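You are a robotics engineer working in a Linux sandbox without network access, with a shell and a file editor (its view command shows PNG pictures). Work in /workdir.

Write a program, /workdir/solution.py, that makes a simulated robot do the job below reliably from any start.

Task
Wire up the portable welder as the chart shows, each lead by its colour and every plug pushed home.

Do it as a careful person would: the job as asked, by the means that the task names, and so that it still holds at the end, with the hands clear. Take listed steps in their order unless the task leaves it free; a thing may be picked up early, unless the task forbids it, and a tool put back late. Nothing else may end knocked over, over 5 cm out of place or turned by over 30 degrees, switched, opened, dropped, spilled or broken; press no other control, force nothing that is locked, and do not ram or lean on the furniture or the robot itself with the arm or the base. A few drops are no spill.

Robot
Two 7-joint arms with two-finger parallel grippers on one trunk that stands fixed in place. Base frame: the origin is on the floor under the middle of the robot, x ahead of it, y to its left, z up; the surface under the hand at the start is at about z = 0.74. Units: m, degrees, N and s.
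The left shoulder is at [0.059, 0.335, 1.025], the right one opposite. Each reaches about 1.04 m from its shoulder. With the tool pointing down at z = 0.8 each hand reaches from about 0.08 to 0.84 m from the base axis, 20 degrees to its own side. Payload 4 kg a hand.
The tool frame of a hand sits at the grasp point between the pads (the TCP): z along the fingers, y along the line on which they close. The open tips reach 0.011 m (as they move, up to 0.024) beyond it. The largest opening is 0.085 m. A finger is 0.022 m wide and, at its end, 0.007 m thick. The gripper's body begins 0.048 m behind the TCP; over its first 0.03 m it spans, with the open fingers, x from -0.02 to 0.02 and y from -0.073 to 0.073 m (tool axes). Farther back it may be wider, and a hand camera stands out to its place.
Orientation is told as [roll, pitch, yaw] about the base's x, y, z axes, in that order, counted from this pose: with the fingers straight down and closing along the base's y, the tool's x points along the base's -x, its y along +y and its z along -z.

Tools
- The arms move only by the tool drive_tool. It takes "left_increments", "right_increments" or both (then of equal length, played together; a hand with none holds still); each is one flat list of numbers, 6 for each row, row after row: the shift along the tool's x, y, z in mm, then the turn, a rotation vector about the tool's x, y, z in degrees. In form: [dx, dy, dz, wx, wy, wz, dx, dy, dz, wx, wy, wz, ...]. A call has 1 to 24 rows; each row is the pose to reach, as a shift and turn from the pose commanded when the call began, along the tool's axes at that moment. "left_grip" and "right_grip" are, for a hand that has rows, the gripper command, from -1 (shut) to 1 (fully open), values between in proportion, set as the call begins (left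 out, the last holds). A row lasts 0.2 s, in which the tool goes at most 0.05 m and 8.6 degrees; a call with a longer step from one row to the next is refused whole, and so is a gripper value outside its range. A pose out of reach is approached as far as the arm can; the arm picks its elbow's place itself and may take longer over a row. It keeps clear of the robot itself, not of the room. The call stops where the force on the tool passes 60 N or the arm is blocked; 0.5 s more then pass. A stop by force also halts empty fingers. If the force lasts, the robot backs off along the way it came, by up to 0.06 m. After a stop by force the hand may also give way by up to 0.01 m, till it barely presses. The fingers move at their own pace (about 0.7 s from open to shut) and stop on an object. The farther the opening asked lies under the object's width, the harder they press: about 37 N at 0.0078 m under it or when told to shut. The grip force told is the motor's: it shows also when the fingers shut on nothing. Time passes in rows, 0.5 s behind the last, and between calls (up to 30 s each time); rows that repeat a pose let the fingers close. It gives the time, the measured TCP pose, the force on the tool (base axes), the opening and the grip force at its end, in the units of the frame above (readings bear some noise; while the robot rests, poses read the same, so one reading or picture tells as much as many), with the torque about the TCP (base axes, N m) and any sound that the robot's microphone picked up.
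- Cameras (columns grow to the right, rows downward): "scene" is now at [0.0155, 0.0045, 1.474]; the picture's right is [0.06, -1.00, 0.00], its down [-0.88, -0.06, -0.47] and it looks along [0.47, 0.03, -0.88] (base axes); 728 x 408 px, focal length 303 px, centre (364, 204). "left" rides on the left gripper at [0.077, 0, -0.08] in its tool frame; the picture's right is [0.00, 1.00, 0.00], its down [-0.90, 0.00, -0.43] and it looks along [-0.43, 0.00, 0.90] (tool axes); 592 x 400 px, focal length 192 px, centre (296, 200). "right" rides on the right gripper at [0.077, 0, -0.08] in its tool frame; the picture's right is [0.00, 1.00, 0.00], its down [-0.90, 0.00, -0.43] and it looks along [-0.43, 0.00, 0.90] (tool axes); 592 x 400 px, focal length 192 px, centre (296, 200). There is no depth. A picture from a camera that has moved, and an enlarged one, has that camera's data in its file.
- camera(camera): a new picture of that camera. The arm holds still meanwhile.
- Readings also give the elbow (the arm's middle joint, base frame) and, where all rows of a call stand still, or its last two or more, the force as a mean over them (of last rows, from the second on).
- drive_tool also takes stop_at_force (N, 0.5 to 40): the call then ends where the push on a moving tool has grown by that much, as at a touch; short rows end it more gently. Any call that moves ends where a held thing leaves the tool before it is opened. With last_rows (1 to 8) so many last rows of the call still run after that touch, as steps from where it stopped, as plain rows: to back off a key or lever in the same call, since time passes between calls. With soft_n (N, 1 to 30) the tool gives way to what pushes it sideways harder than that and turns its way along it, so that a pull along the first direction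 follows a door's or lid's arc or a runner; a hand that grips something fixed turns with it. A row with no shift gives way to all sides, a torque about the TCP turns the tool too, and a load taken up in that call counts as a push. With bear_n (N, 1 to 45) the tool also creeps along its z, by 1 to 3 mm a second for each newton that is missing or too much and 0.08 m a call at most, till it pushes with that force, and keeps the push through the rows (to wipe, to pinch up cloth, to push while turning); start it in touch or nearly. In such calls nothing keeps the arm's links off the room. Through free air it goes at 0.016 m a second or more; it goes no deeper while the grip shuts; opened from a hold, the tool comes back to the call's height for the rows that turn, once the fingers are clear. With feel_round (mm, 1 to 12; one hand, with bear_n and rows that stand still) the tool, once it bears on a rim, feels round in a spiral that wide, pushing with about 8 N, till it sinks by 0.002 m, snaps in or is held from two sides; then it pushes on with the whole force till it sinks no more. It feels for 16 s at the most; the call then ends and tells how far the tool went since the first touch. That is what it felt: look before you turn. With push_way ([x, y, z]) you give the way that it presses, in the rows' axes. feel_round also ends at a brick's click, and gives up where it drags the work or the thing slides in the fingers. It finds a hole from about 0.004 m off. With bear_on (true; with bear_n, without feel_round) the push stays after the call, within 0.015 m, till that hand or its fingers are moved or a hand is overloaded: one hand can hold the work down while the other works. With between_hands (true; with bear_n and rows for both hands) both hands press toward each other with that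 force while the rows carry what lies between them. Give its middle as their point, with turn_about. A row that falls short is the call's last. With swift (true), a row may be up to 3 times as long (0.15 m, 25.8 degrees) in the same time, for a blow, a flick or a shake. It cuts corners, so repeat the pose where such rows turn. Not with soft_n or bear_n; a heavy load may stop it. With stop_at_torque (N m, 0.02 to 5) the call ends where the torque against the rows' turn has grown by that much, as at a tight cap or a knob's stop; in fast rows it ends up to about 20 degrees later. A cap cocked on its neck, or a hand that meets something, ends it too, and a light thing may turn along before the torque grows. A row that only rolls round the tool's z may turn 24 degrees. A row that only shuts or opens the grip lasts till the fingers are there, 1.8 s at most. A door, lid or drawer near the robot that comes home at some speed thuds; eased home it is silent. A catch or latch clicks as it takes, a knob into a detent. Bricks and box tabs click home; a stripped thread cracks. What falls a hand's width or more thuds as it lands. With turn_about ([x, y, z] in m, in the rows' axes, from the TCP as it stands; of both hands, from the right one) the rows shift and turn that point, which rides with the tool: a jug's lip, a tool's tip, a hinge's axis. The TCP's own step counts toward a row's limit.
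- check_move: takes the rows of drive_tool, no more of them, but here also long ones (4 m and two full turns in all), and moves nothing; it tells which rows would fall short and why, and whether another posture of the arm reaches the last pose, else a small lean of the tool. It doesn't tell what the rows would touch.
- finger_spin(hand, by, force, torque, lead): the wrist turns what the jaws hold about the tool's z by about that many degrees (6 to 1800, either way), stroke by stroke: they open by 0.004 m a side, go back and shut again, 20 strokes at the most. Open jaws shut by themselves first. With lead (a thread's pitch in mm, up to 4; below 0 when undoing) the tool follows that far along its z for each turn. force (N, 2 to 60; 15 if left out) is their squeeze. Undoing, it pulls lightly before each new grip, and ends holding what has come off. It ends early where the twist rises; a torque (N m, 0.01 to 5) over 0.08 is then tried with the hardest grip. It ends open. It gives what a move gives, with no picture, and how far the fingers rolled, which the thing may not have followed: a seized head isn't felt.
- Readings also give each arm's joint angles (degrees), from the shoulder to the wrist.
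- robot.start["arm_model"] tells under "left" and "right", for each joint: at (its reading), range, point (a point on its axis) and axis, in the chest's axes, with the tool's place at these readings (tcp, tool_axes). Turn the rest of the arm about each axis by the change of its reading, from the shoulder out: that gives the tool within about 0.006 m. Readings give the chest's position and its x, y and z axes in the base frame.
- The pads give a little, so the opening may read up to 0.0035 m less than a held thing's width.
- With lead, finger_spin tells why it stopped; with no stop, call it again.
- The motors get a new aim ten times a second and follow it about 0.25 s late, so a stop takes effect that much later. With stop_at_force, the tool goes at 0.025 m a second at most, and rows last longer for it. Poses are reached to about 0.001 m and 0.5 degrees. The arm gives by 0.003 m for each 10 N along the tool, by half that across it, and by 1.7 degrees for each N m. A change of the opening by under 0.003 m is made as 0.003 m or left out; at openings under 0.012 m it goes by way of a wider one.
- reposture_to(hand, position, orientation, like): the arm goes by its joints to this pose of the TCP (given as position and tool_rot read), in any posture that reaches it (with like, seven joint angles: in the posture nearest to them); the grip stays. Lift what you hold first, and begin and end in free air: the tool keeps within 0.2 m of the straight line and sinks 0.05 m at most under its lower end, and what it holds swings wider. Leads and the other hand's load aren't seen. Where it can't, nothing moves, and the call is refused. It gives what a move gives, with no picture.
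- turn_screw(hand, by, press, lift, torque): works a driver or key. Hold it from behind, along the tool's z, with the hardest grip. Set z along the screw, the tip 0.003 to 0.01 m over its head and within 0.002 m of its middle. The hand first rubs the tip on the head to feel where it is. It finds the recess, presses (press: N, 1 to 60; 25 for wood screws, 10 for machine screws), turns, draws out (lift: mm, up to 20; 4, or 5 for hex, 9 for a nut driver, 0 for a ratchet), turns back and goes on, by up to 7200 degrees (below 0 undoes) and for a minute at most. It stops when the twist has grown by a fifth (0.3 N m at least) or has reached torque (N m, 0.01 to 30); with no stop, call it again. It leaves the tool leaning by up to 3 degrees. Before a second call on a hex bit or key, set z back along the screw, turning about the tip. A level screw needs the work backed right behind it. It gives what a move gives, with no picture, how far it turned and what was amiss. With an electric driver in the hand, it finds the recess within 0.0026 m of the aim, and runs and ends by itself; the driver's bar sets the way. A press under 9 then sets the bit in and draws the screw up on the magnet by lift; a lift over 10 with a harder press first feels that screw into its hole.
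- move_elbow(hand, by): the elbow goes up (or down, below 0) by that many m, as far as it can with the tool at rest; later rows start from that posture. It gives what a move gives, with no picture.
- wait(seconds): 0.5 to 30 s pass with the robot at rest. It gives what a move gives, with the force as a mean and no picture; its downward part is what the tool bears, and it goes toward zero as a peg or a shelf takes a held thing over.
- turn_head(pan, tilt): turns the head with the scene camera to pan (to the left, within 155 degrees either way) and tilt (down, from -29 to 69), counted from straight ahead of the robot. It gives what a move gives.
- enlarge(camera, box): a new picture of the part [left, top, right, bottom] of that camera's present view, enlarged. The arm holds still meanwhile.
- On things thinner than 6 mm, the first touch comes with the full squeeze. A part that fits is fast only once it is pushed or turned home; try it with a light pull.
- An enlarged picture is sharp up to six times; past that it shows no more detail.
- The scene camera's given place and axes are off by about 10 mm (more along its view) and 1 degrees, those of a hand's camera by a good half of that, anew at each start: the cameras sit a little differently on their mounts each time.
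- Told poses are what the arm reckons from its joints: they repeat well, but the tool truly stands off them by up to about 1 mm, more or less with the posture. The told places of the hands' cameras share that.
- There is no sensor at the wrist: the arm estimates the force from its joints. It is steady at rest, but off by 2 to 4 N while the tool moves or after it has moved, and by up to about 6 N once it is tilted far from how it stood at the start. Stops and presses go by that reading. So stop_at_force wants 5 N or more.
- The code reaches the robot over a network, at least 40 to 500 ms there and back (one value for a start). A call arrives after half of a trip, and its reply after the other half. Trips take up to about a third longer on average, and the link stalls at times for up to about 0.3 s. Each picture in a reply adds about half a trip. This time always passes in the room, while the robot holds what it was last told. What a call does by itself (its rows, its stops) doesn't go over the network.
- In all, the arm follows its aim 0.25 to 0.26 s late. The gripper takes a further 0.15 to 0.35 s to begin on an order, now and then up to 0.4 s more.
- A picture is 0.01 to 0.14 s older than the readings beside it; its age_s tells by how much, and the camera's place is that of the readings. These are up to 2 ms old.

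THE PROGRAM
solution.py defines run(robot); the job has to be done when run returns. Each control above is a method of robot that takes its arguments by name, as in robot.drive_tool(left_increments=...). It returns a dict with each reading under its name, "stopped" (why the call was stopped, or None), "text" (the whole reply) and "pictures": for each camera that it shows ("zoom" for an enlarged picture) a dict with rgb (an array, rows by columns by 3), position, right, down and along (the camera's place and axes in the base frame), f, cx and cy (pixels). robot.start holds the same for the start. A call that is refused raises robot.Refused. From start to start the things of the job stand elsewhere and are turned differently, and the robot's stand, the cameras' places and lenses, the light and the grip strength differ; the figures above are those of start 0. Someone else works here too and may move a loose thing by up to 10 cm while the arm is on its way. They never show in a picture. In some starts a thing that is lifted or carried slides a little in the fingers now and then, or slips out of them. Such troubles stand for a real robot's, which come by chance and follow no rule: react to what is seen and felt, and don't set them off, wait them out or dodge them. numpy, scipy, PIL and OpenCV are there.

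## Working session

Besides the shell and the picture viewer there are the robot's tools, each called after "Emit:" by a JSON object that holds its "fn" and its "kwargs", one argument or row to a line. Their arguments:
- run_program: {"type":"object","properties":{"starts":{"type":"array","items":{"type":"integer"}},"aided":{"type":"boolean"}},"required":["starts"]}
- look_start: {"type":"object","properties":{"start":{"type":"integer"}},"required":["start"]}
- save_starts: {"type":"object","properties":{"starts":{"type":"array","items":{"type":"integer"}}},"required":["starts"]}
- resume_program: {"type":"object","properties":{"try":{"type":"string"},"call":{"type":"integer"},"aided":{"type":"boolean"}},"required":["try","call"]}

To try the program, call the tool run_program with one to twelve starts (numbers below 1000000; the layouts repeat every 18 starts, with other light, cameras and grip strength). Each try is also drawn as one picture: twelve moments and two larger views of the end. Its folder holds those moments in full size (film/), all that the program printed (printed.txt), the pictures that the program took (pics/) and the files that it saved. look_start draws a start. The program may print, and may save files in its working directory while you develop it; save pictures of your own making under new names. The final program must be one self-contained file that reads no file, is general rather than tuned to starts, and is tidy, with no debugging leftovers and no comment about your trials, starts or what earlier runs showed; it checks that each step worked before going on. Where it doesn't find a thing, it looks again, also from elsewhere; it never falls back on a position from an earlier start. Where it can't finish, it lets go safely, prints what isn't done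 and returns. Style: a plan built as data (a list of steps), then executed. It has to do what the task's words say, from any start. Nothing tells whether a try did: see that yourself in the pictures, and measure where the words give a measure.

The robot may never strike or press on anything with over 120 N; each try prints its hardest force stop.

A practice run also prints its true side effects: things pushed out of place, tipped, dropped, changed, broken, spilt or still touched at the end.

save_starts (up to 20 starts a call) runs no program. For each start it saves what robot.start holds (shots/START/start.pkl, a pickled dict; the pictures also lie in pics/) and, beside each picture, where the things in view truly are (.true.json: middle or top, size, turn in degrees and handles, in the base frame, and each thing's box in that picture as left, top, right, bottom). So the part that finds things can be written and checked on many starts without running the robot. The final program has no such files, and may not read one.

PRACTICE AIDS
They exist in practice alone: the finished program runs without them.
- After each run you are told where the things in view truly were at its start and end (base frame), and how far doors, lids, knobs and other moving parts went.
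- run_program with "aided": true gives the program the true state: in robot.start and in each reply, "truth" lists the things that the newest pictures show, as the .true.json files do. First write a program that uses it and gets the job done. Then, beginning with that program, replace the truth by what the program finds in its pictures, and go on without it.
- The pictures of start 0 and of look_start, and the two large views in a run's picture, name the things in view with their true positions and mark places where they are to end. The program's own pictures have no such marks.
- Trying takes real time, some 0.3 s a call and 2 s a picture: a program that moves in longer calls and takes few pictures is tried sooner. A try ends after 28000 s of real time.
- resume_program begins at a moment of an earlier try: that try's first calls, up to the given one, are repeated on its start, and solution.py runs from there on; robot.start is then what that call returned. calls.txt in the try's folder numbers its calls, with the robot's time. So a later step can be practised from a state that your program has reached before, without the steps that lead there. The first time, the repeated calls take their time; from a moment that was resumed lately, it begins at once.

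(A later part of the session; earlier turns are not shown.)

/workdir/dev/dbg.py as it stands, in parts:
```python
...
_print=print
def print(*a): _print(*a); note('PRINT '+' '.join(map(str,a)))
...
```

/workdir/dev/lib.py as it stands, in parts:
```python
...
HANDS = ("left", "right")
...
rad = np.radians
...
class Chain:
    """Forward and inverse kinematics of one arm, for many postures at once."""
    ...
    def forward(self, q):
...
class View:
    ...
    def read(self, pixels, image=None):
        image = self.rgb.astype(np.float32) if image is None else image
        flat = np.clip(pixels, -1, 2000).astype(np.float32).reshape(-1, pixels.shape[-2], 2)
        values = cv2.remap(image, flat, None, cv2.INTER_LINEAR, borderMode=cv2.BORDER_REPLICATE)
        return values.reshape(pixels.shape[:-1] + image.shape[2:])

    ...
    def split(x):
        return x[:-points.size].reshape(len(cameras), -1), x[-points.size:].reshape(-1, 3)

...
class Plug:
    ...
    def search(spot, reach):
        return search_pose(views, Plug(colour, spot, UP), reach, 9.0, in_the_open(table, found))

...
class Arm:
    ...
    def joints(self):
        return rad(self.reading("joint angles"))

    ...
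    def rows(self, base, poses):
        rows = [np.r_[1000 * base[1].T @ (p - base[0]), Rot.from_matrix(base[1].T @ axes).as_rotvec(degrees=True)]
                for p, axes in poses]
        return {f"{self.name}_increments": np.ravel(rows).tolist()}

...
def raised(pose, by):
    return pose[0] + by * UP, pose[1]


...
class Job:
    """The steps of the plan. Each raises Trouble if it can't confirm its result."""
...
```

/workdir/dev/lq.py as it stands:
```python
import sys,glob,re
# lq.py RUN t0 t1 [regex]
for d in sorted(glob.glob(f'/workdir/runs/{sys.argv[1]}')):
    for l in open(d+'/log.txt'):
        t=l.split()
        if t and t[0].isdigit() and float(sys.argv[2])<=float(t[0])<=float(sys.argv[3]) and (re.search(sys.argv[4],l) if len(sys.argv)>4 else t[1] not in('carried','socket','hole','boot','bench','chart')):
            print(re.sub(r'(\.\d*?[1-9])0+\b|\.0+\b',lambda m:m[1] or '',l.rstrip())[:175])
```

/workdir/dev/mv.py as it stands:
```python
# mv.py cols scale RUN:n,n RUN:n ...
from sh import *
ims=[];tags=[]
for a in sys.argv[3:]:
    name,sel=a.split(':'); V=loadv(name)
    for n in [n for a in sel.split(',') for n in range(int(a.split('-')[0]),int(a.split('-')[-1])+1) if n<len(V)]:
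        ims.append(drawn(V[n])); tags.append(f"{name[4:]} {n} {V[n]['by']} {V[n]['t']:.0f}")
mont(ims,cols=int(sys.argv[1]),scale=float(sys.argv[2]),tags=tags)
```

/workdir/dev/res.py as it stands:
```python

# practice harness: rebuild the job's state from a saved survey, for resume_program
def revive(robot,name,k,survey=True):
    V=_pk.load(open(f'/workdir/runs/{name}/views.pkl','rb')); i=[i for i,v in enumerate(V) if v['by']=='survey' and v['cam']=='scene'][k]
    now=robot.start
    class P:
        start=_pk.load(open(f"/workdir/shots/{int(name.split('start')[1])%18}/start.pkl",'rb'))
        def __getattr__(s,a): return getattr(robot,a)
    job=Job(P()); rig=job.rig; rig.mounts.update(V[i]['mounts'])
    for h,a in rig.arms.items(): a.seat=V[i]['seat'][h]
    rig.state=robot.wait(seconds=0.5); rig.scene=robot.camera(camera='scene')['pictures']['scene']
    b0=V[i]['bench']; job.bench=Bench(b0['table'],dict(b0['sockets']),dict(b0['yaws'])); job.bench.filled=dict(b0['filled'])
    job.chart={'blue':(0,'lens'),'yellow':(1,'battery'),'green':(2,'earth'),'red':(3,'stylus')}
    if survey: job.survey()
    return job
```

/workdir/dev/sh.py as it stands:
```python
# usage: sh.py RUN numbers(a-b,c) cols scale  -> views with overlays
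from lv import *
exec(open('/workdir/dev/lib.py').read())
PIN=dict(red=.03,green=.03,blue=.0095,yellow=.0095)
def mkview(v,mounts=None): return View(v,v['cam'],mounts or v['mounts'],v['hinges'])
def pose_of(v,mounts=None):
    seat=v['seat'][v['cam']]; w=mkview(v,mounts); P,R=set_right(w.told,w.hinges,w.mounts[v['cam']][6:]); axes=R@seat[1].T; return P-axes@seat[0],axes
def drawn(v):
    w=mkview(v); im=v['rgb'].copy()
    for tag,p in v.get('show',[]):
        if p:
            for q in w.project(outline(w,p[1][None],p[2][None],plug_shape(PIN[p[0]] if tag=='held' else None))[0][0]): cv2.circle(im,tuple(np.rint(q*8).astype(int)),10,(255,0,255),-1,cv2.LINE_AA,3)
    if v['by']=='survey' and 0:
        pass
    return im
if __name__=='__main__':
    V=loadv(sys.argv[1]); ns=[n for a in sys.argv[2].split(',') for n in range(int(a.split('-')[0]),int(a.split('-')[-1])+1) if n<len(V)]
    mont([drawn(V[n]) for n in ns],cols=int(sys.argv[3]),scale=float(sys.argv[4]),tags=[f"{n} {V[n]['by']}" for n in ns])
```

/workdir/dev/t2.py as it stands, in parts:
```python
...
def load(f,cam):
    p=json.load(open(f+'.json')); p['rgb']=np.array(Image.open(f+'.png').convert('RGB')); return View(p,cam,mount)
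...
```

```bash
cd /workdir/dev; python3 lq.py 042_start26 0 2000 | cut -c1-230 | head -150
```

```text
84 order order=['green', 'yellow', 'blue', 'red']
84 plugs green p0=[0.396 -0.067 0.748 0.236 0.972 0 0.135] p1=[0.357 -0.057 0.747 0.236 0.972 0.001 0.175]
106 route arm=left socket=('welder', 2) style=[78 0 0.03 0] s=0 at=[0.396 -0.067 0.748] gcost=0.424 cost=2.3 tried=1
108 close #17 moved=[-0.135 0.298 0.498] way=[0.242 0.97 0.001] shares=[1 1 0.898 0.918] ahead=0.981 reverse=0.453
113 touch short=[0.296 -0.609 -1.4] F=[-1.4 -0.7 3.1] stopped=False
116 grip style=(78, 0, 0.03, 0) width=14.1 force=22.5
119 held #18 at=[-5.5 -0.822 18.8] by=[-0.126 -0.822 -1.4] slant=81 wy=0.002 support=0.678
128 held #19 at=[-5.4 -0.764 18.6] by=[0.133 0.058 -0.173] slant=81 wy=-0.003 support=0.602
131 held #22 at=[-5.8 -0.761 19.2] by=[-0.405 0.003 0.539] slant=82 wy=-0.005 support=0.654
139 press n=26 heard=['snap'] went=[-1.6 0.598 -33] F=[-0.5 0.6 -2.2] st=: it sank and bears again, or is held from
146 press n=34 heard=['snap'] went=[0.8 0.608 -5.5] F=[-5.3 3.3 34] st=
148 press n=2 heard=['snap'] went=[-1.1 1.1 0.702] F=[2.9 -1.1 1.5] st=
148 seated top=0.07 sprang=0.702 width=8
163 plugs green p0=[0.371 -0.061 0.749 -0.701 0.711 -0.057 0.161]
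173 route arm=left socket=('earth', 0) style=[70 0 0.03 0] s=0 at=[0.371 -0.061 0.749] gcost=0.32 cost=2.5 tried=1
176 close #26 moved=[0.007 0.1 0.034] way=[-0.702 0.71 -0.059] shares=[1 0.939 0.898 1] ahead=0.983 reverse=0.455
181 touch short=[-0.312 -0.399 -1.5] F=[-0.7 1.2 2.4] stopped=False
184 grip style=(78, 0, 0.03, 0) width=14.1 force=22.4
186 held #27 at=[-5.6 -0.783 17.8] by=[-0.533 -0.783 0.214] slant=78 wy=0.007 support=0.703
192 held #28 at=[-5.9 -0.761 18.3] by=[-0.318 0.022 0.423] slant=78 wy=0.004 support=0.581
195 held #31 at=[-6 -0.782 18.4] by=[-0.059 -0.022 0.083] slant=78 wy=0.001 support=0.634
203 press n=26 heard=['snap'] went=[-0.89 1.7 -36] F=[-0.7 1.8 -0.4] st=: it sank and bears again, or is held from
211 press n=34 heard=['snap'] went=[1.3 0.108 -7.7] F=[-5.4 7.4 32] st=
213 press n=2 heard=['snap'] went=[-1 2 0.804] F=[3.3 -2 3.9] st=
213 seated top=-1.4 sprang=0.804 width=8
228 plugs yellow p0=[0.363 0.105 0.748 0.391 -0.92 -0.026 0.166] p1=[0.4 0.121 0.748 0.385 -0.923 0.003 0.127]
242 route arm=right socket=('welder', 1) style=[78 0 0.03 0] s=0 at=[0.4 0.121 0.748] gcost=0.457 cost=2.1 tried=1
245 close #35 moved=[-0.018 0.555 -0.341] way=[0.382 -0.924 0.01] shares=[1 0.918 0.959 0.878] ahead=1 reverse=0.467
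250 touch short=[-0.061 0.471 -1.3] F=[-0.8 -0.8 0.4] stopped=False
252 grip style=(78, 0, 0.03, 0) width=14.1 force=22.9
254 held #36 at=[-4.7 -0.466 21.1] by=[0.435 -0.466 0.862] slant=78 wy=0.005 support=0.647
263 held #37 at=[-4.2 -0.508 20.5] by=[0.554 -0.042 -0.583] slant=78 wy=0.006 support=0.624
266 held #40 at=[-3.9 -0.474 20.2] by=[0.297 0.034 -0.346] slant=78 wy=0.006 support=0.649
273 press n=26 heard=['snap'] went=[-1.4 0.709 -14] F=[0.8 -3.6 2.4] st=): it sank and bears again, or is held fro
282 press n=34 heard=['snap'] went=[2.4 0.792 -6] F=[-2.3 -5.8 35] st=
284 press n=2 heard=['snap'] went=[-1.6 -0.695 0.902] F=[2.6 -1.4 1.3] st=
284 seated top=-0.194 sprang=0.902 width=8
304 plugs yellow p0=[0.401 0.093 0.749 -0.988 -0.15 -0.049 0.133]
312 route arm=right socket=('battery', 0) style=[70 0 0.03 0] s=0 at=[0.401 0.093 0.749] gcost=0.32 cost=2.2 tried=1
315 close #44 moved=[0.178 0.647 -0.235] way=[-0.986 -0.149 -0.071] shares=[1 0.959 0.735 0.939] ahead=1 reverse=0.467
320 touch short=[0.112 -0.508 -1.1] F=[0.2 -0.3 1.4] stopped=False
322 grip style=(78, 0, 0.03, 0) width=13.6 force=23
325 held #45 at=[-4.6 -0.421 18.4] by=[0.355 -0.421 0.492] slant=78 wy=0.005 support=0.706
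330 held #46 at=[-4.3 -0.438 18.2] by=[0.333 -0.017 -0.209] slant=78 wy=0.005 support=0.623
333 held #49 at=[-3.8 -0.408 17.7] by=[0.483 0.03 -0.534] slant=78 wy=0.004 support=0.671
341 press n=26 heard=['snap'] went=[-0.909 1.4 -12.3] F=[-1.3 -3.2 2.5] st=): it sank and bears again, or is held fro
349 press n=34 heard=['snap'] went=[1.7 0.807 -5.3] F=[-2.8 -6.3 32] st=
351 press n=2 heard=['snap'] went=[-0.081 -1.5 1.4] F=[-0.1 -0.1 4] st=
351 seated top=0.061 sprang=1.4 width=8
365 plugs blue p0=[0.485 -0.126 0.748 0.252 0.968 -0.016 0.041] p1=[0.446 -0.117 0.748 0.24 0.971 -0.009 0.08]
376 route arm=right socket=('welder', 0) style=[78 0 0.022 0] s=0 at=[0.485 -0.126 0.748] gcost=1.2 cost=3.3 tried=1
379 close #53 moved=[-0.337 0.033 0.351] way=[0.242 0.97 -0.009] shares=[1 1 0.98 1] ahead=1 reverse=0.467
384 touch short=[-0.256 -0.33 -0.697] F=[-1 -1.2 1.2] stopped=True
387 grip style=(78, 0, 0.022, 0) width=14.1 force=22.4
389 held #54 at=[-5.5 -0.441 20.8] by=[-0.612 -0.441 0.088] slant=79 wy=0.002 support=0.675
398 held #55 at=[-5.6 -0.386 21] by=[-0.119 0.055 0.187] slant=79 wy=-0.004 support=0.643
401 held #58 at=[-5.5 -0.409 20.9] by=[0.09 -0.023 -0.104] slant=79 wy=-0.004 support=0.727
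422 press n=26 heard=[] went=[4 3.8 -10.1] F=[-10.9 -7.2 9.3] st=
425 press n=26 heard=[] went=[-0.193 -1 -1.1] F=[-0.9 -3.5 25.3] st=
427 press n=8 heard=[] went=[1.5 0.698 0.614] F=[0.6 -1.6 7.1] st=
427 held #59 at=[-4.6 -0.383 18.9] by=[0.919 0.027 -2] slant=89 wy=0 support=0.6
441 press n=34 heard=[] went=[4.4 3.1 -9.5] F=[0 -2.8 31] st=
443 press n=2 heard=[] went=[-1.7 -0.702 1.5] F=[0.2 -0.3 3] st=
443 seated top=4 sprang=1.5 width=8
459 plugs blue p0=[0.415 -0.09 0.751 -0.939 0.26 -0.224 0.111]
466 route arm=right socket=('lens', 0) style=[78 0 0.03 0] s=0 at=[0.415 -0.09 0.751] gcost=0 cost=3.3 tried=1
469 close #63 moved=[0.277 0.328 -0.15] way=[-0.937 0.263 -0.229] shares=[1 0.939 0.918 1] ahead=1 reverse=0.467
474 touch short=[0.424 0.267 -0.314] F=[1.9 0.4 0.9] stopped=False
475 grip style=(78, 0, 0.03, 0) width=14.1 force=23.3
478 held #64 at=[-5.4 -0.38 17.3] by=[0.198 -0.38 0.409] slant=78 wy=0.001 support=0.626
483 held #65 at=[-5.8 -0.446 17.9] by=[-0.393 -0.066 0.569] slant=79 wy=-0.001 support=0.543
487 held #68 at=[-5.7 -0.432 17.8] by=[0.062 0.014 -0.117] slant=79 wy=0 support=0.633
494 press n=26 heard=['snap'] went=[-0.007 0.619 -14.9] F=[-1.9 -3.1 4.5] st=): it sank and bears again, or is held fro
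502 press n=34 heard=['snap'] went=[2.6 1.4 -5.4] F=[-5.8 -6.8 33] st=
504 press n=2.9 heard=['snap'] went=[-0.89 -1.2 0.497] F=[-2.1 0.3 4.7] st=
504 seated top=-0.65 sprang=0.497 width=8
518 plugs red p0=[0.5 0.122 0.748 0.021 -1 -0.017 0.033] p1=[0.46 0.121 0.748 0.025 -1 -0.014 0.069]
529 route arm=left socket=('welder', 3) style=[78 -8 0.022 0] s=0 at=[0.5 0.122 0.748] gcost=2.2 cost=5.3 tried=1
532 close #72 moved=[0.002 0.077 0.135] way=[0.017 -1 -0.002] shares=[1 1 1 0.918] ahead=1 reverse=0.467
537 touch short=[0.924 -0.641 -1.4] F=[-0.3 0.7 -0.7] stopped=False
538 grip style=(78, -8, 0.022, 0) width=14.1 force=22.6
540 held #73 at=[-1.7 -0.744 20.9] by=[2.1 -0.744 -0.437] slant=78 wy=-0.003 support=0.627
546 held #74 at=[-1.5 -0.76 21.3] by=[0.168 -0.016 0.459] slant=78 wy=-0.001 support=0.537
550 held #77 at=[-2.2 -0.795 22.3] by=[-0.715 -0.035 0.995] slant=79 wy=-0.001 support=0.621
558 press n=26 heard=['snap'] went=[-0.998 1.5 -35] F=[-1.3 1.2 -1.9] st=: it sank and bears again, or is held from
566 press n=34 heard=['snap'] went=[0.203 0.606 -6.1] F=[-3.3 4.7 32] st=
568 press n=2 heard=['snap'] went=[-0.498 1.3 0.804] F=[1.7 -1.1 2.6] st=
568 seated top=-0.548 sprang=0.804 width=8
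582 moved welder by=[-1.5 -0.376 0] yaw=-2.5
582 plugs red p0=[0.424 -0.014 0.749 -0.848 -0.514 -0.131 0.124]
590 route arm=left socket=('stylus', 0) style=[78 0 0.03 0] s=0 at=[0.424 -0.014 0.749] gcost=0 cost=2 tried=1
592 close #81 moved=[-0.004 0.104 -0.039] way=[-0.852 -0.507 -0.132] shares=[1 0.959 0.98 0.898] ahead=1 reverse=0.467
597 touch short=[0.698 -0.874 -0.389] F=[-0.1 0 0] stopped=False
599 grip style=(78, 0, 0.03, 0) width=14.1 force=22.4
601 held #82 at=[-5.6 -0.697 17.2] by=[-0.134 -0.697 0.344] slant=78 wy=-0.008 support=0.689
606 held #83 at=[-5.5 -0.711 17.1] by=[0.1 -0.013 -0.12] slant=78 wy=-0.002 support=0.597
610 held #86 at=[-5.5 -0.704 17.2] by=[-0.003 0.007 0.076] slant=78 wy=-0.003 support=0.597
619 press n=26 heard=['snap'] went=[-1.4 2.5 -36] F=[0.9 2 0] st=: it sank and bears again, or is held from
627 press n=34 heard=['snap'] went=[2.5 0.303 -7.1] F=[-4 5.6 34] st=
629 press n=2 heard=['snap'] went=[-0.599 1.4 1] F=[1.6 0.3 2.5] st=
629 seated top=-1.6 sprang=1 width=8
643 moved welder by=[0.971 0.315 0] yaw=1
654 cord #94 best=15 scores=[0.5 0.7 0.4 0.2 0.2 0.3 0.3 0.4 0.3 0.5 0.4 0.2 0.3 0.2 0.3 0.4 0.5 0.5 0.4 0.3 0.2 0.2 0.3 0.4]
657 route arm=left socket=('welder', 0) style=[] s=0 at=[0.571 0.074 0.827] gcost=-7 cost=-7 tried=1
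664 down short=[0.651 -0.33 3] F=[-1 -0.3 5.9]
666 swept #95 short=[-2.8 -1.9 2.9] F=[-5.2 -1.7 8.6]
677 press n=34 heard=[] went=[3.2 -1.4 -1.1] F=[-0.6 0 32] st=
679 press n=2 heard=[] went=[-3.1 2 0.602] F=[1.3 -1.9 2.4] st=
679 seated top=5 sprang=0.602 width=7.7
701 cord #104 best=0 scores=[0.6 0.5 0.4 0.3 0.3 0.2 0.3 0.4 0.5 0.5 0.3 0.2 0.2 0.2 0.4 0.5 0.5 0.4 0.5 0.3 0.2 0.2 0.3 0.4]
706 route arm=left socket=('welder', 0) style=[] s=0 at=[0.571 0.074 0.827] gcost=-4.8 cost=-4.8 tried=1
713 down short=[0.226 -0.315 3.1] F=[-1.5 -0.3 5.9]
716 swept #105 short=[1.5 5.7 2.8] F=[0.4 8.3 11.7]
726 press n=39 heard=[] went=[2.4 -2.9 -2] F=[-2.2 -1.4 38] st=
728 press n=2.8 heard=[] went=[-2.5 3.4 0.302] F=[2 0.5 3.7] st=
728 seated top=4.1 sprang=0.302 width=7.7
752 cord #114 best=180 scores=[0.5 0.4 0.4 0.3 0.3 0.3 0.3 0.2 0.3 0.2 0.3 0.4 0.5 0.5 0.4 0.4 0.4 0.3 0.3 0.3 0.3 0.4 0.3 0.4]
762 route arm=left socket=('welder', 0) style=[] s=0 at=[0.571 0.074 0.827] gcost=-5.1 cost=-5.1 tried=1
769 down short=[0.226 0.459 -0.038] F=[0.4 -1.2 1.9]
772 swept #115 short=[0.226 0.061 0.053] F=[-0.8 -0.1 0.6]
783 press n=44 heard=[] went=[0.017 0.4 -34] F=[-7.2 4.7 39] st=
785 press n=2 heard=[] went=[-3.1 2.1 0.099] F=[1.8 -2.3 2.9] st=
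785 seated top=-28.3 sprang=0.099 width=0
802 out socket=('welder', 0)
802 plugs blue p0=[0.567 0.111 0.775 0.201 -0.492 -0.847 0.007]
812 route arm=left socket=None style=[70 0 0.03 0] s=0.09 at=[0.542 0.158 0.841] gcost=3.7 cost=5.9 tried=1
815 pinch #120 goal=[0.451 0.087 0.785]
818 PRINT blue lead: it is not where it was seen
826 plugs blue p0=[0.566 0.114 0.779 0.095 -0.38 -0.92 0.011]
840 route arm=right socket=None style=[70 -8 0.03 0] s=0.102 at=[0.527 0.161 0.854] gcost=4.1 cost=6.7 tried=1
842 pinch #124 goal=[0.463 0.101 0.793]
849 PRINT blue lead: it is not where it was seen
866 plugs blue p0=[0.566 0.114 0.779 0.098 -0.371 -0.923 0.011]
877 route arm=left socket=None style=[45 0 0.024 25] s=0.042 at=[0.557 0.129 0.816] gcost=4.9 cost=7.2 tried=1
879 pinch #128 goal=[0.452 0.107 0.768]
884 touch short=[0.846 0.252 -0.155] F=[0.2 1.3 1.5] stopped=False
886 grip style=(45, 0, np.float64(0.023595691897859983), 25) width=1.9 force=23.4
894 fetched width=1.6 F=[-0.9 4.3 8.6]
909 plugs blue p0=[0.513 0.118 0.781 -0.543 0.708 -0.451 0.031]
919 route arm=left socket=('welder', 0) style=[78 0 0.022 0] s=0 at=[0.513 0.118 0.781] gcost=0.48 cost=1.5 tried=1
921 close #132 moved=[-0.009 0.111 -0.046] way=[-0.547 0.704 -0.452] shares=[0.898 0.796 1 0.898] ahead=0.8 reverse=0.233
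926 touch short=[0.509 -0.574 0.378] F=[0.2 0.8 3] stopped=False
929 grip style=(78, 0, 0.022, 0) width=13.1 force=22.9
932 held #133 at=[-5.1 -1.2 24.7] by=[1.3 -1.2 6.3] slant=104 wy=0.07 support=0.564
945 PRINT blue lead: the arm can't bring the plug to its socket
953 plugs blue p0=[0.518 0.116 0.776 -0.779 0.621 0.084 0.027]
963 route arm=left socket=('welder', 0) style=[78 0 0.03 0] s=0 at=[0.518 0.116 0.776] gcost=3.1 cost=4.2 tried=1
966 close #137 moved=[-1.2 1.6 0.383] way=[-0.822 0.569 0.005] shares=[0.612 0.755 0.959 0.857] ahead=0.408 reverse=0.408
970 PRINT blue lead: the plug is not where it was seen
977 plugs blue p0=[0.517 0.118 0.776 -0.815 0.579 0.012 0.028]
```

```bash
cd /workdir/dev; python3 mv.py 3 0.8 042_start26:55-60; awk '$1>395 && $1<450' ../runs/042_start26/calls.log | cut -c1-260
```

```text
395.7 carry drive r n24 cmd=[44 119 22.9] got=[43 119 22.9] F=[-0.6, -3.8, 0.5] T=[0.57, 0.01, 0.16] w=14.1 p=[0.525 -0.016 0.880] q=[54 34 21.2 99 -0.6 31 -32]  
397.9 carry drive r n7 cmd=[-1.2 13.9 -0.1] got=[-0.1 13.8 -0.3] F=[0.5, -4.9, -1.2] T=[0.49, 0.33, 0.48] w=14.1 p=[0.525 -0.002 0.879] q=[66 36 33 126 6.4 -24.8 -29.0]  
401.4 find_socket drive r n8 cmd=[26.6 68 -15.1] got=[25.7 68 -15.6] F=[-0.6, -3.7, -0.4] T=[0.09, 0.45, 0.62] w=14.1 p=[0.551 0.066 0.864] q=[80 68 39 125 -25.5 -65 -35]  
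404.4 line_up drive r n5 cmd=[1.1 -0.6 -14.3] got=[1.1 -1.3 -14.3] F=[0.0, -3.2, 1.1] T=[0.05, 0.72, 0.73] w=14.1 p=[0.552 0.065 0.849] q=[80 70 38 124 -26.6 -67 -36]  
422.2 press drive r n2 cmd=[0.0 0.0 0.0] got=[4.0 3.8 -10.1] F=[-10.9, -7.2, 9.3] T=[-0.06, 0.51, 0.54] w=13.6 p=[0.556 0.069 0.839] q=[79 71 36 122 -28.5 -66 -34]  
425.0 press drive r n10 cmd=[0.0 0.0 0.0] got=[-0.2 -1.0 -1.1] F=[-0.9, -3.5, 25.3] T=[0.2, 0.29, 0.64] w=13.6 p=[0.556 0.068 0.838] q=[78 74 36 122 -29.0 -72 -37]  
427.1 press drive r n6 cmd=[0.0 0.0 0.0] got=[1.5 0.7 0.6] F=[0.6, -1.6, 7.1] T=[0.15, 0.14, 0.47] w=13.6 p=[0.557 0.068 0.839] q=[77 71 36 123 -25.3 -68 -36]  
429.8 press_shoulder drive r n2 cmd=[0.0 0.0 0.0] got=[-0.1 0.0 -0.1] F=[-1.9, -3.3, -0.2] T=[0.03, 0.43, 0.39] w=23.7 p=[0.557 0.068 0.839] q=[77 71 36 123 -25.5 -68 -36]  
431.6 press_shoulder drive r n5 cmd=[-2.4 -1.6 22.3] got=[-4.6 -2.8 16.1] F=[-0.7, -2.7, 0.7] T=[0.1, 0.46, 0.33] w=23.7 p=[0.553 0.066 0.855] q=[78 67 37 124 -24.1 -65 -34]  
433.2 press_shoulder drive r n2 cmd=[0.0 0.0 0.0] got=[0.1 -0.0 -0.1] F=[-0.3, -2.4, 0.8] T=[0.11, 0.45, 0.31] w=13.6 p=[0.553 0.066 0.855] q=[78 67 37 124 -24.1 -65 -34]  
434.8 press_shoulder drive r n2 cmd=[0.0 0.0 0.0] got=[0.0 0.0 -0.1] F=[-0.4, -2.5, 0.6] T=[0.09, 0.46, 0.31] w=24.3 p=[0.553 0.066 0.855] q=[78 67 37 124 -24.1 -65 -34]  
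436.4 press_shoulder drive r n4 cmd=[2.3 1.6 12.7] got=[2.5 1.4 12.8] F=[-0.8, -3.1, -0.6] T=[0.11, 0.41, 0.35] w=24.3 p=[0.555 0.067 0.867] q=[78 65 38 124 -23.0 -64 -33]  
438.0 press_shoulder drive r n2 cmd=[0.0 0.0 0.0] got=[0.2 -0.0 0.8] F=[0.4, -2.4, -0.2] T=[0.09, 0.46, 0.32] w=6.1 p=[0.556 0.067 0.868] q=[78 65 38 124 -23.0 -64 -33]  
440.8 press drive r n10 cmd=[0.0 0.0 0.0] got=[4.4 3.1 -9.5] F=[0.0, -2.8, 31.4] T=[0.22, 0.22, 0.41] w=8.0 p=[0.560 0.070 0.859] q=[76 69 37 124 -22.7 -71 -36]  
442.9 press drive r n6 cmd=[0.0 0.0 0.0] got=[-1.7 -0.7 1.5] F=[0.2, -0.3, 3.0] T=[0.31, 0.37, 0.24] w=8.0 p=[0.558 0.069 0.860] q=[76 66 37 124 -19.9 -68 -35]  
444.9 press_shoulder drive r n2 cmd=[0.0 0.0 0.0] got=[-0.1 0.0 -0.0] F=[0.8, -0.3, -1.2] T=[0.24, 0.45, 0.29] w=24.0 p=[0.558 0.069 0.860] q=[76 66 37 124 -20.1 -68 -35]  
446.7 push_in drive r n5 cmd=[-35 -17.8 8.3] got=[-35 -18.7 5.9] F=[0.9, -3.6, -0.1] T=[0.24, 0.53, 0.69] w=24.0 p=[0.523 0.051 0.866] q=[78 65 36 131 -21.4 -72 -35]  
```

View /workdir/v/a.png

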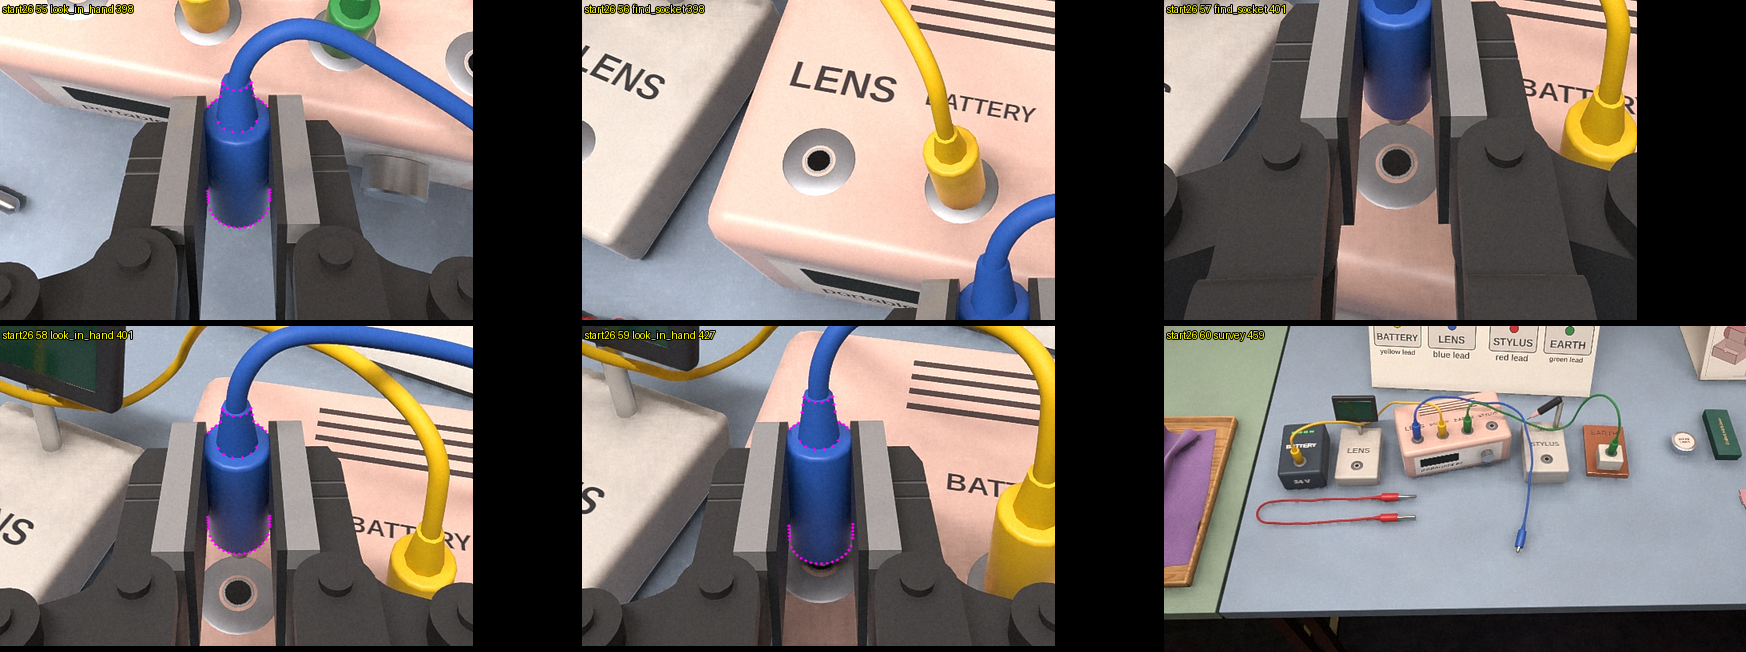

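```bash
cd /workdir/dev; grep -n -E " (39[0-9]|40[0-9]|42[0-9])\.[0-9]" ../runs/042_start26/calls.txt | cut -c1-160 | head -40; cat > x8.py <<'E'
def _run(robot):
    now=robot.start
    class P:
        start=_pk.load(open(f"/workdir/shots/8/start.pkl",'rb'))
        def __getattr__(s,a): return getattr(robot,a)
    job=Job(P()); rig=job.rig
    rig.state=robot.wait(seconds=0.5)
    arm=rig.arms['right']
    _print(rig.state['text'])
    for d in (0.005,0.010,0.014,0.018,0.022,0.03,0.04):
        p=arm.pose
        _print(d, robot.check_move(**arm.rows(p,[raised(p,-d)]))['text'])
    _print(np.degrees(arm.chain.low),np.degrees(arm.chain.high))
    _print(arm.chain.forward(arm.joints[None])[2])
E
cat lib.py dbg.py res.py x8.py > ../solution.py
```

```text
186:186 390.1 s check_move
187:187 395.7 s drive_tool
188:188 397.9 s drive_tool
189:189 398.2 s enlarge
190:190 398.9 s enlarge
191:191 401.4 s drive_tool
192:192 401.8 s enlarge
193:193 402.2 s enlarge
194:194 404.4 s drive_tool
195:195 422.2 s drive_tool
196:196 425.0 s drive_tool
197:197 427.1 s drive_tool
198:198 427.4 s enlarge
199:199 429.8 s drive_tool
```

Emit:
{"fn": "resume_program", "kwargs": {
  "try": "042_start26",
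  "call": 194
}}

```text
start 26: the program ran to its end; ended at 408 s after 8 calls; force stops 0; side effects: pw blue lead b is still touched; picture: runs/043_start26/film.png
truly, at the start (base frame, m): yellow lead middle [0.334, 0.228, 0.743]; yellow plug middle [0.363, 0.107, 0.747], turned 21.0 degrees; yellow plug middle [0.4, 0.123, 0.747], turned 20.0 degrees; blue lead middle [0.436, -0.24, 0.743]; blue plug middle [0.445, -0.116, 0.747], turned 173.0 degrees; blue plug middle [0.484, -0.125, 0.747], turned -150.0 degrees; red lead middle [0.477, 0.246, 0.743]; red plug middle [0.46, 0.113, 0.747], turned -169.0 degrees; red plug middle [0.5, 0.113, 0.747], turned -12.0 degrees; green lead middle [0.347, -0.18, 0.743]; green plug middle [0.359, -0.046, 0.747], turned -28.0 degrees; green plug middle [0.398, -0.056, 0.747], turned -23.0 degrees; stylus stand middle [0.58, -0.14, 0.797], turned -90.0 degrees; earth block middle [0.593, -0.253, 0.76], turned -95.0 degrees; battery pack middle [0.574, 0.271, 0.765], turned -86.0 degrees; lens stand middle [0.581, 0.18, 0.795], turned -90.0 degrees
truly, at the end (base frame, m): yellow lead middle [0.606, 0.153, 0.832]; yellow plug middle [0.544, 0.269, 0.804], turned -77.0 degrees; yellow plug middle [0.578, 0.034, 0.826], turned 8.0 degrees; blue lead middle [0.568, -0.057, 0.821]; blue plug middle [0.415, -0.09, 0.75], turned -127.0 degrees; blue plug middle [0.57, 0.073, 0.84], turned -157.0 degrees; red lead middle [0.477, 0.246, 0.743]; red plug middle [0.46, 0.113, 0.747], turned -5.0 degrees; red plug middle [0.5, 0.113, 0.747], turned -12.0 degrees; green lead middle [0.603, -0.148, 0.831]; green plug middle [0.563, -0.251, 0.784], turned -160.0 degrees; green plug middle [0.588, -0.007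, 0.816], turned -162.0 degrees; portable welder middle [0.605, 0.018, 0.776], turned -77.0 degrees; lens stand middle [0.581, 0.18, 0.795], turned -90.0 degrees; battery pack middle [0.574, 0.271, 0.765], turned -86.0 degrees; stylus stand middle [0.58, -0.14, 0.797], turned -90.0 degrees
truly, parts that move: pink mailer left inner wall turns from 90 (shut) to 0 (open) degrees: 0 at the start, 0 to 0 on the way, 0 at the end; pink mailer left front ear turns from 90 (shut) to 0 (open) degrees: -0 at the start, -0 to -0 on the way, -0 at the end; pink mailer left wall top turns from 90 (shut) to 0 (open) degrees: 0 at the start, 0 to 0 on the way, 0 at the end; pink mailer left outer wall turns from 90 (shut) to 0 (open) degrees: -0 at the start, -0 to -0 on the way, -0 at the end
time_s: 405.7
left_position: [0.3602, 0.5003, 1.0799]
left_tool_rot: [-0.2, -10.0, -90.0]
left_ft_force: [-0.4, -1.5, 1.0]
left_mean force: [-0.37, -1.51, 0.94]
left_wrist_torque: [0.13, 0.13, 0.01]
left_gripper_width: 0.0851
left_grasp_force: 0.1
left_joint angles: [-33.8, 8.9, 3.7, 91.3, -8.4, 86.1, -51.5]
left_elbow: [0.1119, 0.3712, 1.4401]
right_position: [0.5519, 0.0652, 0.8494]
right_tool_rot: [0.8, 79.4, -154.8]
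right_ft_force: [0.0, -3.2, 1.1]
right_mean force: [0.01, -3.19, 1.09]
right_wrist_torque: [0.05, 0.72, 0.73]
right_gripper_width: 0.0141
right_grasp_force: 23.3
right_joint angles: [79.8, 70.4, 38.3, 123.8, -26.6, -66.8, -36.2]
right_elbow: [0.137, 0.0598, 1.162]
chest position: [0.0001, 0.0001, 1.0248]
chest axes: [[1.0, 0.0, 0.0], [0.0, 1.0, 0.0], [0.0, 0.0, 1.0]]
head pan, tilt: [-0.1, 57.0]
0.005 every row is in reach
0.01 every row is in reach
0.014 every row is in reach
0.018 every row is in reach
0.022 every row is in reach
0.03 every row is in reach
0.04 every row is in reach
[-175. -126. -175.    2. -175. -117. -175.] [175. 126. 175. 145. 175. 117. 175.]
[[[ 0.0601     -0.3301      0.8965    ]
  [ 0.06537507 -0.33108673  1.0249    ]
  [ 0.10674691 -0.13711491  1.09546028]
  [ 0.13715798  0.06007068  1.16233382]
  [ 0.22683848 -0.01931544  0.99170018]
  [ 0.27472658 -0.06065631  0.90666305]
  [ 0.42454114  0.00733773  0.87575642]]]
```

```bash
cd /workdir/dev; cat > t44.py <<'E'
import sys,glob,re,pickle
from lib import *
st=pickle.load(open('/workdir/shots/0/start.pkl','rb'))
ch={h[0]:Chain(st['arm_model'][h],np.array(st['chest position'])) for h in HANDS}
rows=[]
for d in sorted(glob.glob('/workdir/runs/0[234]*')):
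    try: L=open(d+'/calls.log').read().splitlines()
    except: continue
    for i,l in enumerate(L[:-1]):
        t=l.split()
        if t[1]=='line_up' and L[i+1].split()[1]=='press':
            q=np.array(re.search(r'q=\[(.*?)\]',l)[1].split(),float)
            n=L[i+1]; got=np.array(re.search(r'got=\[(.*?)\]',n)[1].split(),float)
            F=eval(re.search(r'F=(\[.*?\])',n)[1])
            J=ch[t[3]].forward(rad(q)[None])[2][0]
            up=np.linspace(J[1],J[3],20); fo=np.linspace(J[3],J[5],20)
            rows.append((np.linalg.norm(up[:,:2],axis=1).min(),np.linalg.norm(fo[:,:2],axis=1).min(),d[14:],t[0],t[3],'snap' in n,got,F,J[3].round(2),q,float(n.split()[0])-float(t[0])))
rows.sort(key=lambda r:min(r[0],r[1]))
print(len(rows))
for r in rows[:45]: print('%.3f %.3f'%r[:2],*r[2:-1],'%.0f'%r[-1])
print('--- no snap')
for r in rows:
    if not r[5]: print('%.3f %.3f'%r[:2],*r[2:-1],'%.0f'%r[-1])
E
python3 t44.py | cut -c1-170
```

```text
390
0.021 0.075 042_start18 118.8 l True [ -0.3  -1.1 -36. ] [-0.2, 0.2, 4.8] [ 0.01 -0.07  1.13] [  98.   75.   36.   81.   74.   46. -148.] 5
0.022 0.076 031_start11 114.0 r True [ -0.4  -0.2 -14.2] [0.5, 2.6, 3.5] [0.01 0.08 1.12] [  98.    76.    25.2   84.    71.    61.  -153. ] 4
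0.022 0.076 041_start29 434.7 l True [ -1.2  -1.2 -35. ] [3.5, 0.4, 6.3] [ 0.01 -0.08  1.12] [  98.    76.    27.9   78.    59.    69.  -142. ] 5
0.022 0.076 031_start17 159.2 r True [ -0.5  -0.  -15.6] [5.6, -1.7, 2.4] [0.01 0.08 1.12] [  98.    76.    26.5   84.    89.    52.  -159. ] 5
0.022 0.078 042_start24 526.8 r True [ -1.7  -0.4 -14. ] [1.1, 1.8, -0.6] [0.01 0.08 1.12] [  98.   77.   30.   84.   68.   56. -151.] 5
0.025 0.071 042_start33 456.7 r True [ -1.5  -0.5 -14.4] [1.5, 2.7, 3.2] [0.02 0.07 1.15] [  97.    72.    20.5   91.    70.    64.  -158. ] 4
0.025 0.071 027_start9 306.1 l True [  1.1   0.2 -35. ] [-1.3, 0.2, -0.2] [ 0.02 -0.07  1.15] [  97.    72.    25.2   84.    81.    55.  -152. ] 5
0.025 0.069 028_start2 445.1 l True [ -0.4   0.2 -32. ] [3.9, -1.5, -0.4] [ 0.02 -0.07  1.16] [  97.    71.    28.7   86.    85.    50.  -156. ] 4
0.026 0.071 027_start2 454.4 l True [  0.1   0.1 -33. ] [3.4, -2.5, 0.6] [ 0.02 -0.07  1.15] [  97.    72.    28.6   86.    85.    50.  -156. ] 4
0.026 0.067 041_start29 549.2 r True [ -0.2   0.4 -15.3] [0.1, 0.0, 3.4] [0.02 0.06 1.17] [  97.   70.   32.   87.   54.   62. -142.] 5
0.026 0.075 042_start18 537.0 r True [ -0.7  -0.2 -15.3] [0.1, -0.3, -3.8] [0.02 0.07 1.14] [  97.    74.    23.3   86.    72.    61.  -154. ] 4
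0.026 0.074 042_start32 430.3 l True [ -1.1  -2.4 -35. ] [-1.8, -0.8, 0.6] [ 0.02 -0.07  1.14] [  97.   73.   41.   82.   54.   53. -135.] 5
0.027 0.078 041_start35 459.6 r True [  1.7   1.4 -15.7] [1.0, -0.9, -2.1] [0.02 0.08 1.12] [  97.    76.    23.6   84.    92.    56.  -161. ] 4
0.031 0.069 041_start20 598.7 l True [ -0.    1.7 -34. ] [0.7, 2.5, 7.0] [ 0.02 -0.06  1.17] [  96.    70.    19.4   85.    69.    68.  -150. ] 5
0.031 0.067 027_start2 390.9 l True [  0.4  -0.1 -34. ] [3.0, -3.1, 1.0] [ 0.02 -0.06  1.17] [  96.   69.   19.   86.   68.   67. -149.] 5
0.031 0.069 028_start6 263.0 r True [ -0.4   0.6 -13.2] [2.0, -0.5, 7.2] [0.02 0.06 1.17] [  96.    70.    26.7   88.    58.    66.  -146. ] 4
0.031 0.067 042_start24 460.6 r True [ -0.5  -1.  -13.9] [0.9, 2.9, -0.7] [0.02 0.06 1.17] [  96.    69.    26.6   88.    58.    65.  -146. ] 4
0.031 0.067 042_start28 449.2 r True [  0.   -0.1 -16.6] [1.8, 0.1, -0.2] [0.03 0.06 1.17] [  96.    69.    28.2   93.    65.    60.  -150. ] 4
0.031 0.070 041_start25 493.8 r True [ -0.4   0.1 -15.9] [-1.9, 1.2, 3.6] [0.02 0.06 1.17] [  96.   70.   31.   89.   52.   65. -144.] 10
0.032 0.070 027_start9 485.8 r True [ -0.1  -1.2 -14.4] [-0.6, -1.3, -1.5] [0.03 0.07 1.17] [  96.   70.   33.   92.   56.   60. -146.] 4
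0.032 0.067 041_start27 116.8 r True [ -0.    0.2 -14.4] [-0.2, -1.3, 0.6] [0.03 0.06 1.17] [  96.   69.   33.   92.   56.   59. -146.] 4
0.032 0.065 041_start20 119.3 r True [ -1.1   0.8 -24. ] [1.7, 1.3, 2.4] [0.03 0.06 1.18] [  96.    68.    27.1   91.    56.    66.  -147. ] 6
0.033 0.060 041_start27 477.6 l True [ -2.   -1.1 -35. ] [2.9, 0.3, 0.6] [ 0.03 -0.05  1.19] [  96.   66.   34.   98.   55.   57. -146.] 4
0.033 0.083 042_start32 643.2 r True [ -0.   -0.5 -16.6] [0.6, 2.6, 3.0] [0.02 0.08 1.11] [ 96.   78.   37.  119.  -57.  -52.  -29.1] 4
0.037 0.070 041_start27 289.0 l True [ -1.6  -0.4 -35. ] [4.2, -0.1, 1.9] [ 0.03 -0.06  1.17] [  95.    69.    22.1   87.    68.    64.  -149. ] 4
0.037 0.068 042_start18 476.6 r True [ -0.3  -0.9 -16. ] [0.7, -0.1, -2.1] [0.03 0.06 1.18] [  95.    68.    25.8   93.    66.    63.  -152. ] 4
0.037 0.068 042_start33 264.9 l True [ -0.   -1.2 -34. ] [2.0, -2.5, -2.2] [ 0.03 -0.06  1.18] [  95.    68.    29.5   86.    53.    68.  -142. ] 5
0.037 0.068 027_start2 573.8 r True [ -0.9  -0.1 -14.2] [1.0, 0.3, -0.9] [0.03 0.06 1.18] [  95.   68.   27.   91.   56.   66. -147.] 5
0.037 0.068 028_start2 578.5 r True [ -0.7  -0.7 -13.4] [2.2, 0.5, -0.8] [0.03 0.06 1.18] [  95.    68.    27.4   91.    55.    65.  -146. ] 4
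0.037 0.068 027_start15 625.3 l True [ -1.2  -0.2 -37. ] [2.7, 2.7, 3.3] [ 0.03 -0.06  1.18] [  95.   68.   30.   86.   52.   68. -141.] 5
0.037 0.068 031_start7 285.3 r True [ -0.    0.1 -14.5] [1.9, -4.3, 3.5] [0.03 0.06 1.18] [  95.    68.    28.2   89.    53.    66.  -144. ] 4
0.038 0.073 030_start2 503.8 r False [  0.4  -1.6 -31. ] [2.1, 1.8, -2.4] [0.03 0.07 1.16] [  95.   70.   36.   85.   38.   70. -134.] 5
0.038 0.071 029_start2 504.3 r False [ -0.3  -0.2 -32. ] [3.2, 2.4, -2.5] [0.03 0.06 1.17] [  95.   69.   35.   84.   39.   71. -135.] 4
0.038 0.061 031_start11 174.8 l True [ -0.1  -0.7 -37. ] [-3.3, -0.5, 2.0] [ 0.03 -0.05  1.2 ] [  95.    65.    19.8   95.    78.    59.  -156. ] 5
0.038 0.069 027_start12 535.9 l True [ -1.4   1.7 -34. ] [-1.9, 0.6, 3.2] [ 0.03 -0.06  1.18] [  95.   68.   37.   97.   56.   54. -147.] 5
0.038 0.063 028_start6 562.8 r True [  0.5   0.1 -14.5] [2.4, -0.5, 6.9] [0.03 0.05 1.19] [  95.    66.    24.9   97.    64.    63.  -155. ] 4
0.038 0.064 028_start17 113.4 r True [ -1.7  -1.3 -34. ] [4.8, -3.9, 1.7] [0.03 0.05 1.19] [  95.    66.    28.2   94.    63.    62.  -150. ] 4
0.038 0.064 031_start11 337.0 l False [ -0.9  -1.2 -34. ] [-2.7, 2.8, 3.9] [ 0.03 -0.05  1.19] [  95.   66.   32.   95.   53.   62. -145.] 5
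0.038 0.064 028_start14 310.2 l True [ -2.2   0.9 -34. ] [-3.3, 0.0, -1.6] [ 0.03 -0.05  1.19] [  95.   66.   34.   97.   83.   46. -158.] 5
0.043 0.072 028_start17 476.2 l True [ -0.7  -1.2 -34. ] [0.0, 5.2, 0.8] [ 0.04 -0.06  1.18] [ 94.   68.   27.7 109.  -71.  -53.   -2.8] 4
0.043 0.082 028_start17 289.6 r True [  0.3  -0.8 -16.6] [4.6, -3.8, 2.7] [0.04 0.07 1.15] [  94.    73.    19.1   84.    94.    56.  -158. ] 4
0.045 0.088 023_start12 354.0 r True [ -0.2  -0.3 -15. ] [-5.2, -2.8, -1.1] [0.04 0.08 1.12] [  94.   76.   39.   74.   38.   71. -131.] 4
0.048 0.077 028_start2 380.5 l True [  0.5   0.6 -34. ] [5.0, -2.5, 1.9] [ 0.04 -0.06  1.17] [  93.    69.    14.2   86.    73.    71.  -151. ] 5
0.048 0.082 042_start24 660.1 l True [  0.6  -1.8 -34. ] [-5.0, -0.3, 4.9] [ 0.04 -0.07  1.16] [  93.    71.    18.6   82.    67.    71.  -148. ] 5
0.049 0.085 028_start6 166.7 l True [ -0.2   0.9 -37. ] [4.4, 2.2, 0.1] [ 0.04 -0.07  1.15] [  93.    73.    19.4   81.    68.    72.  -149. ] 5
--- no snap
0.038 0.073 030_start2 503.8 r False [  0.4  -1.6 -31. ] [2.1, 1.8, -2.4] [0.03 0.07 1.16] [  95.   70.   36.   85.   38.   70. -134.] 5
0.038 0.071 029_start2 504.3 r False [ -0.3  -0.2 -32. ] [3.2, 2.4, -2.5] [0.03 0.06 1.17] [  95.   69.   35.   84.   39.   71. -135.] 4
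0.038 0.064 031_start11 337.0 l False [ -0.9  -1.2 -34. ] [-2.7, 2.8, 3.9] [ 0.03 -0.05  1.19] [  95.   66.   32.   95.   53.   62. -145.] 5
0.049 0.077 028_start2 502.8 r False [ -0.5  -0.5 -32. ] [2.8, 1.3, -3.0] [0.05 0.06 1.18] [  93.   68.   32.   85.   42.   73. -138.] 4
0.055 0.088 029_start2 531.8 r False [ 1.2 -2.1 81. ] [3.5, 3.5, -6.6] [0.05 0.07 1.15] [  92.    72.    27.6   83.    48.    79.  -144. ] 18
0.061 0.100 031_start7 345.0 r False [-0.1  0.2 -6.6] [-0.4, -9.0, 8.5] [0.06 0.08 1.12] [  91.    77.    24.9   68.    76.    55.  -141. ] 18
0.061 0.097 029_start2 575.4 r False [ -0.7   0.  -31. ] [0.6, 2.5, -3.1] [0.06 0.08 1.13] [  91.    75.    27.9   80.    47.    83.  -143. ] 4
0.094 0.113 023_start12 492.9 r False [  3.5  -6.1 -12.6] [-7.0, 1.8, 3.7] [0.1  0.05 1.19] [ 85.   66.   17.2  91.  -90.  -52.   24. ] 18
0.100 0.115 023_start9 232.7 r False [ -1.4  -0.3 -29.6] [-0.9, -2.1, 0.5] [0.11 0.05 1.21] [  84.    64.    12.7    1.    74.    74.  -160. ] 4
0.122 0.149 042_start30 375.9 r False [ 2.3  1.  -9.8] [2.9, -3.4, 12.1] [0.13 0.06 1.15] [  80.    72.     8.2   77.    72.    82.  -147. ] 18
0.123 0.148 042_start26 404.4 r False [  4.    3.8 -10.1] [-10.9, -7.2, 9.3] [0.14 0.06 1.16] [ 80.   70.   38.  124.  -26.6 -67.  -36. ] 18
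0.133 0.148 023_start10 384.9 r False [ -0.8   1.  -31. ] [1.1, -0.3, 2.9] [0.14 0.04 1.21] [  78.    63.     7.1   93.    70.    80.  -155. ] 5
0.138 0.156 031_start7 431.6 l False [ -0.2   1.9 -32. ] [0.0, -2.3, 4.5] [ 0.15 -0.04  1.2 ] [  77.    65.     2.2   85.    64.    89.  -152. ] 5
0.138 0.156 031_start4 224.5 r False [ -1.7   1.1 -11.4] [3.9, -1.8, -3.2] [0.15 0.04 1.2 ] [  77.    65.     1.5   92.    77.    81.  -157. ] 12
0.144 0.169 031_start4 289.6 r False [-8.6  3.1 -8. ] [6.8, -3.0, 1.3] [0.16 0.05 1.17] [  76.    70.    -1.7   82.   110.    68.  -153. ] 17
0.144 0.173 031_start11 460.1 l False [ 2.3  1.7 -5. ] [-11.2, -5.4, 7.3] [ 0.16 -0.06  1.15] [  76.    73.    -1.8   75.   101.    75.  -147. ] 18
0.257 0.159 028_start17 543.5 r False [  0.5  -1.3 -33. ] [4.0, -1.8, 2.4] [ 0.3  -0.03  1.19] [  52.   67.  -37.  113.  120.  106. -160.] 5
0.253 0.160 031_start17 395.1 r False [ -0.8  -1.3 -32. ] [4.0, -3.7, 3.5] [ 0.3  -0.03  1.19] [  53.   67.  -36.  112.  118.  104. -160.] 4
0.165 0.195 023_start1 499.9 r False [ -2.2   0.4 -12.8] [0.2, 2.8, 4.2] [0.19 0.05 1.15] [  72.    72.     5.7   72.   104.    57.  -145. ] 9
0.165 0.204 023_start16 168.9 r False [ -1.6   2.1 -10.2] [-3.3, -0.4, 5.3] [0.19 0.06 1.08] [  72.    82.    -4.5   50.    89.    81.  -132. ] 18
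0.175 0.203 028_start6 492.2 r False [-2.8  0.4 -8.2] [1.9, 2.2, 8.6] [0.2  0.04 1.18] [  70.    69.   -12.2   90.   124.    74.  -156. ] 17
0.227 0.179 028_start17 350.8 r False [ -0.8  -2.6 -11.8] [5.8, -2.6, 2.7] [0.27 0.   1.18] [  59.   69.  -31.  103.  117.    1. -158.] 4
0.214 0.226 022_start2 814.9 r False [-1.7 -4.8 -9.5] [-5.2, 5.4, 8.9] [0.26 0.03 1.13] [  62.    76.   -27.7   88.   116.    96.  -152. ] 18
0.218 0.240 027_start12 428.2 r False [-1.8 -2.3 -9.2] [-5.8, 0.2, 4.5] [0.26 0.02 1.13] [  61.    76.   -24.9   87.   117.    92.  -152. ] 18
0.222 0.237 023_start1 436.5 r False [ -1.6   1.1 -14.4] [1.1, 1.4, 4.2] [ 0.25 -0.01  1.23] [ 60.   61.   -2.8 117.  -57.  -78.    3.5] 4
```

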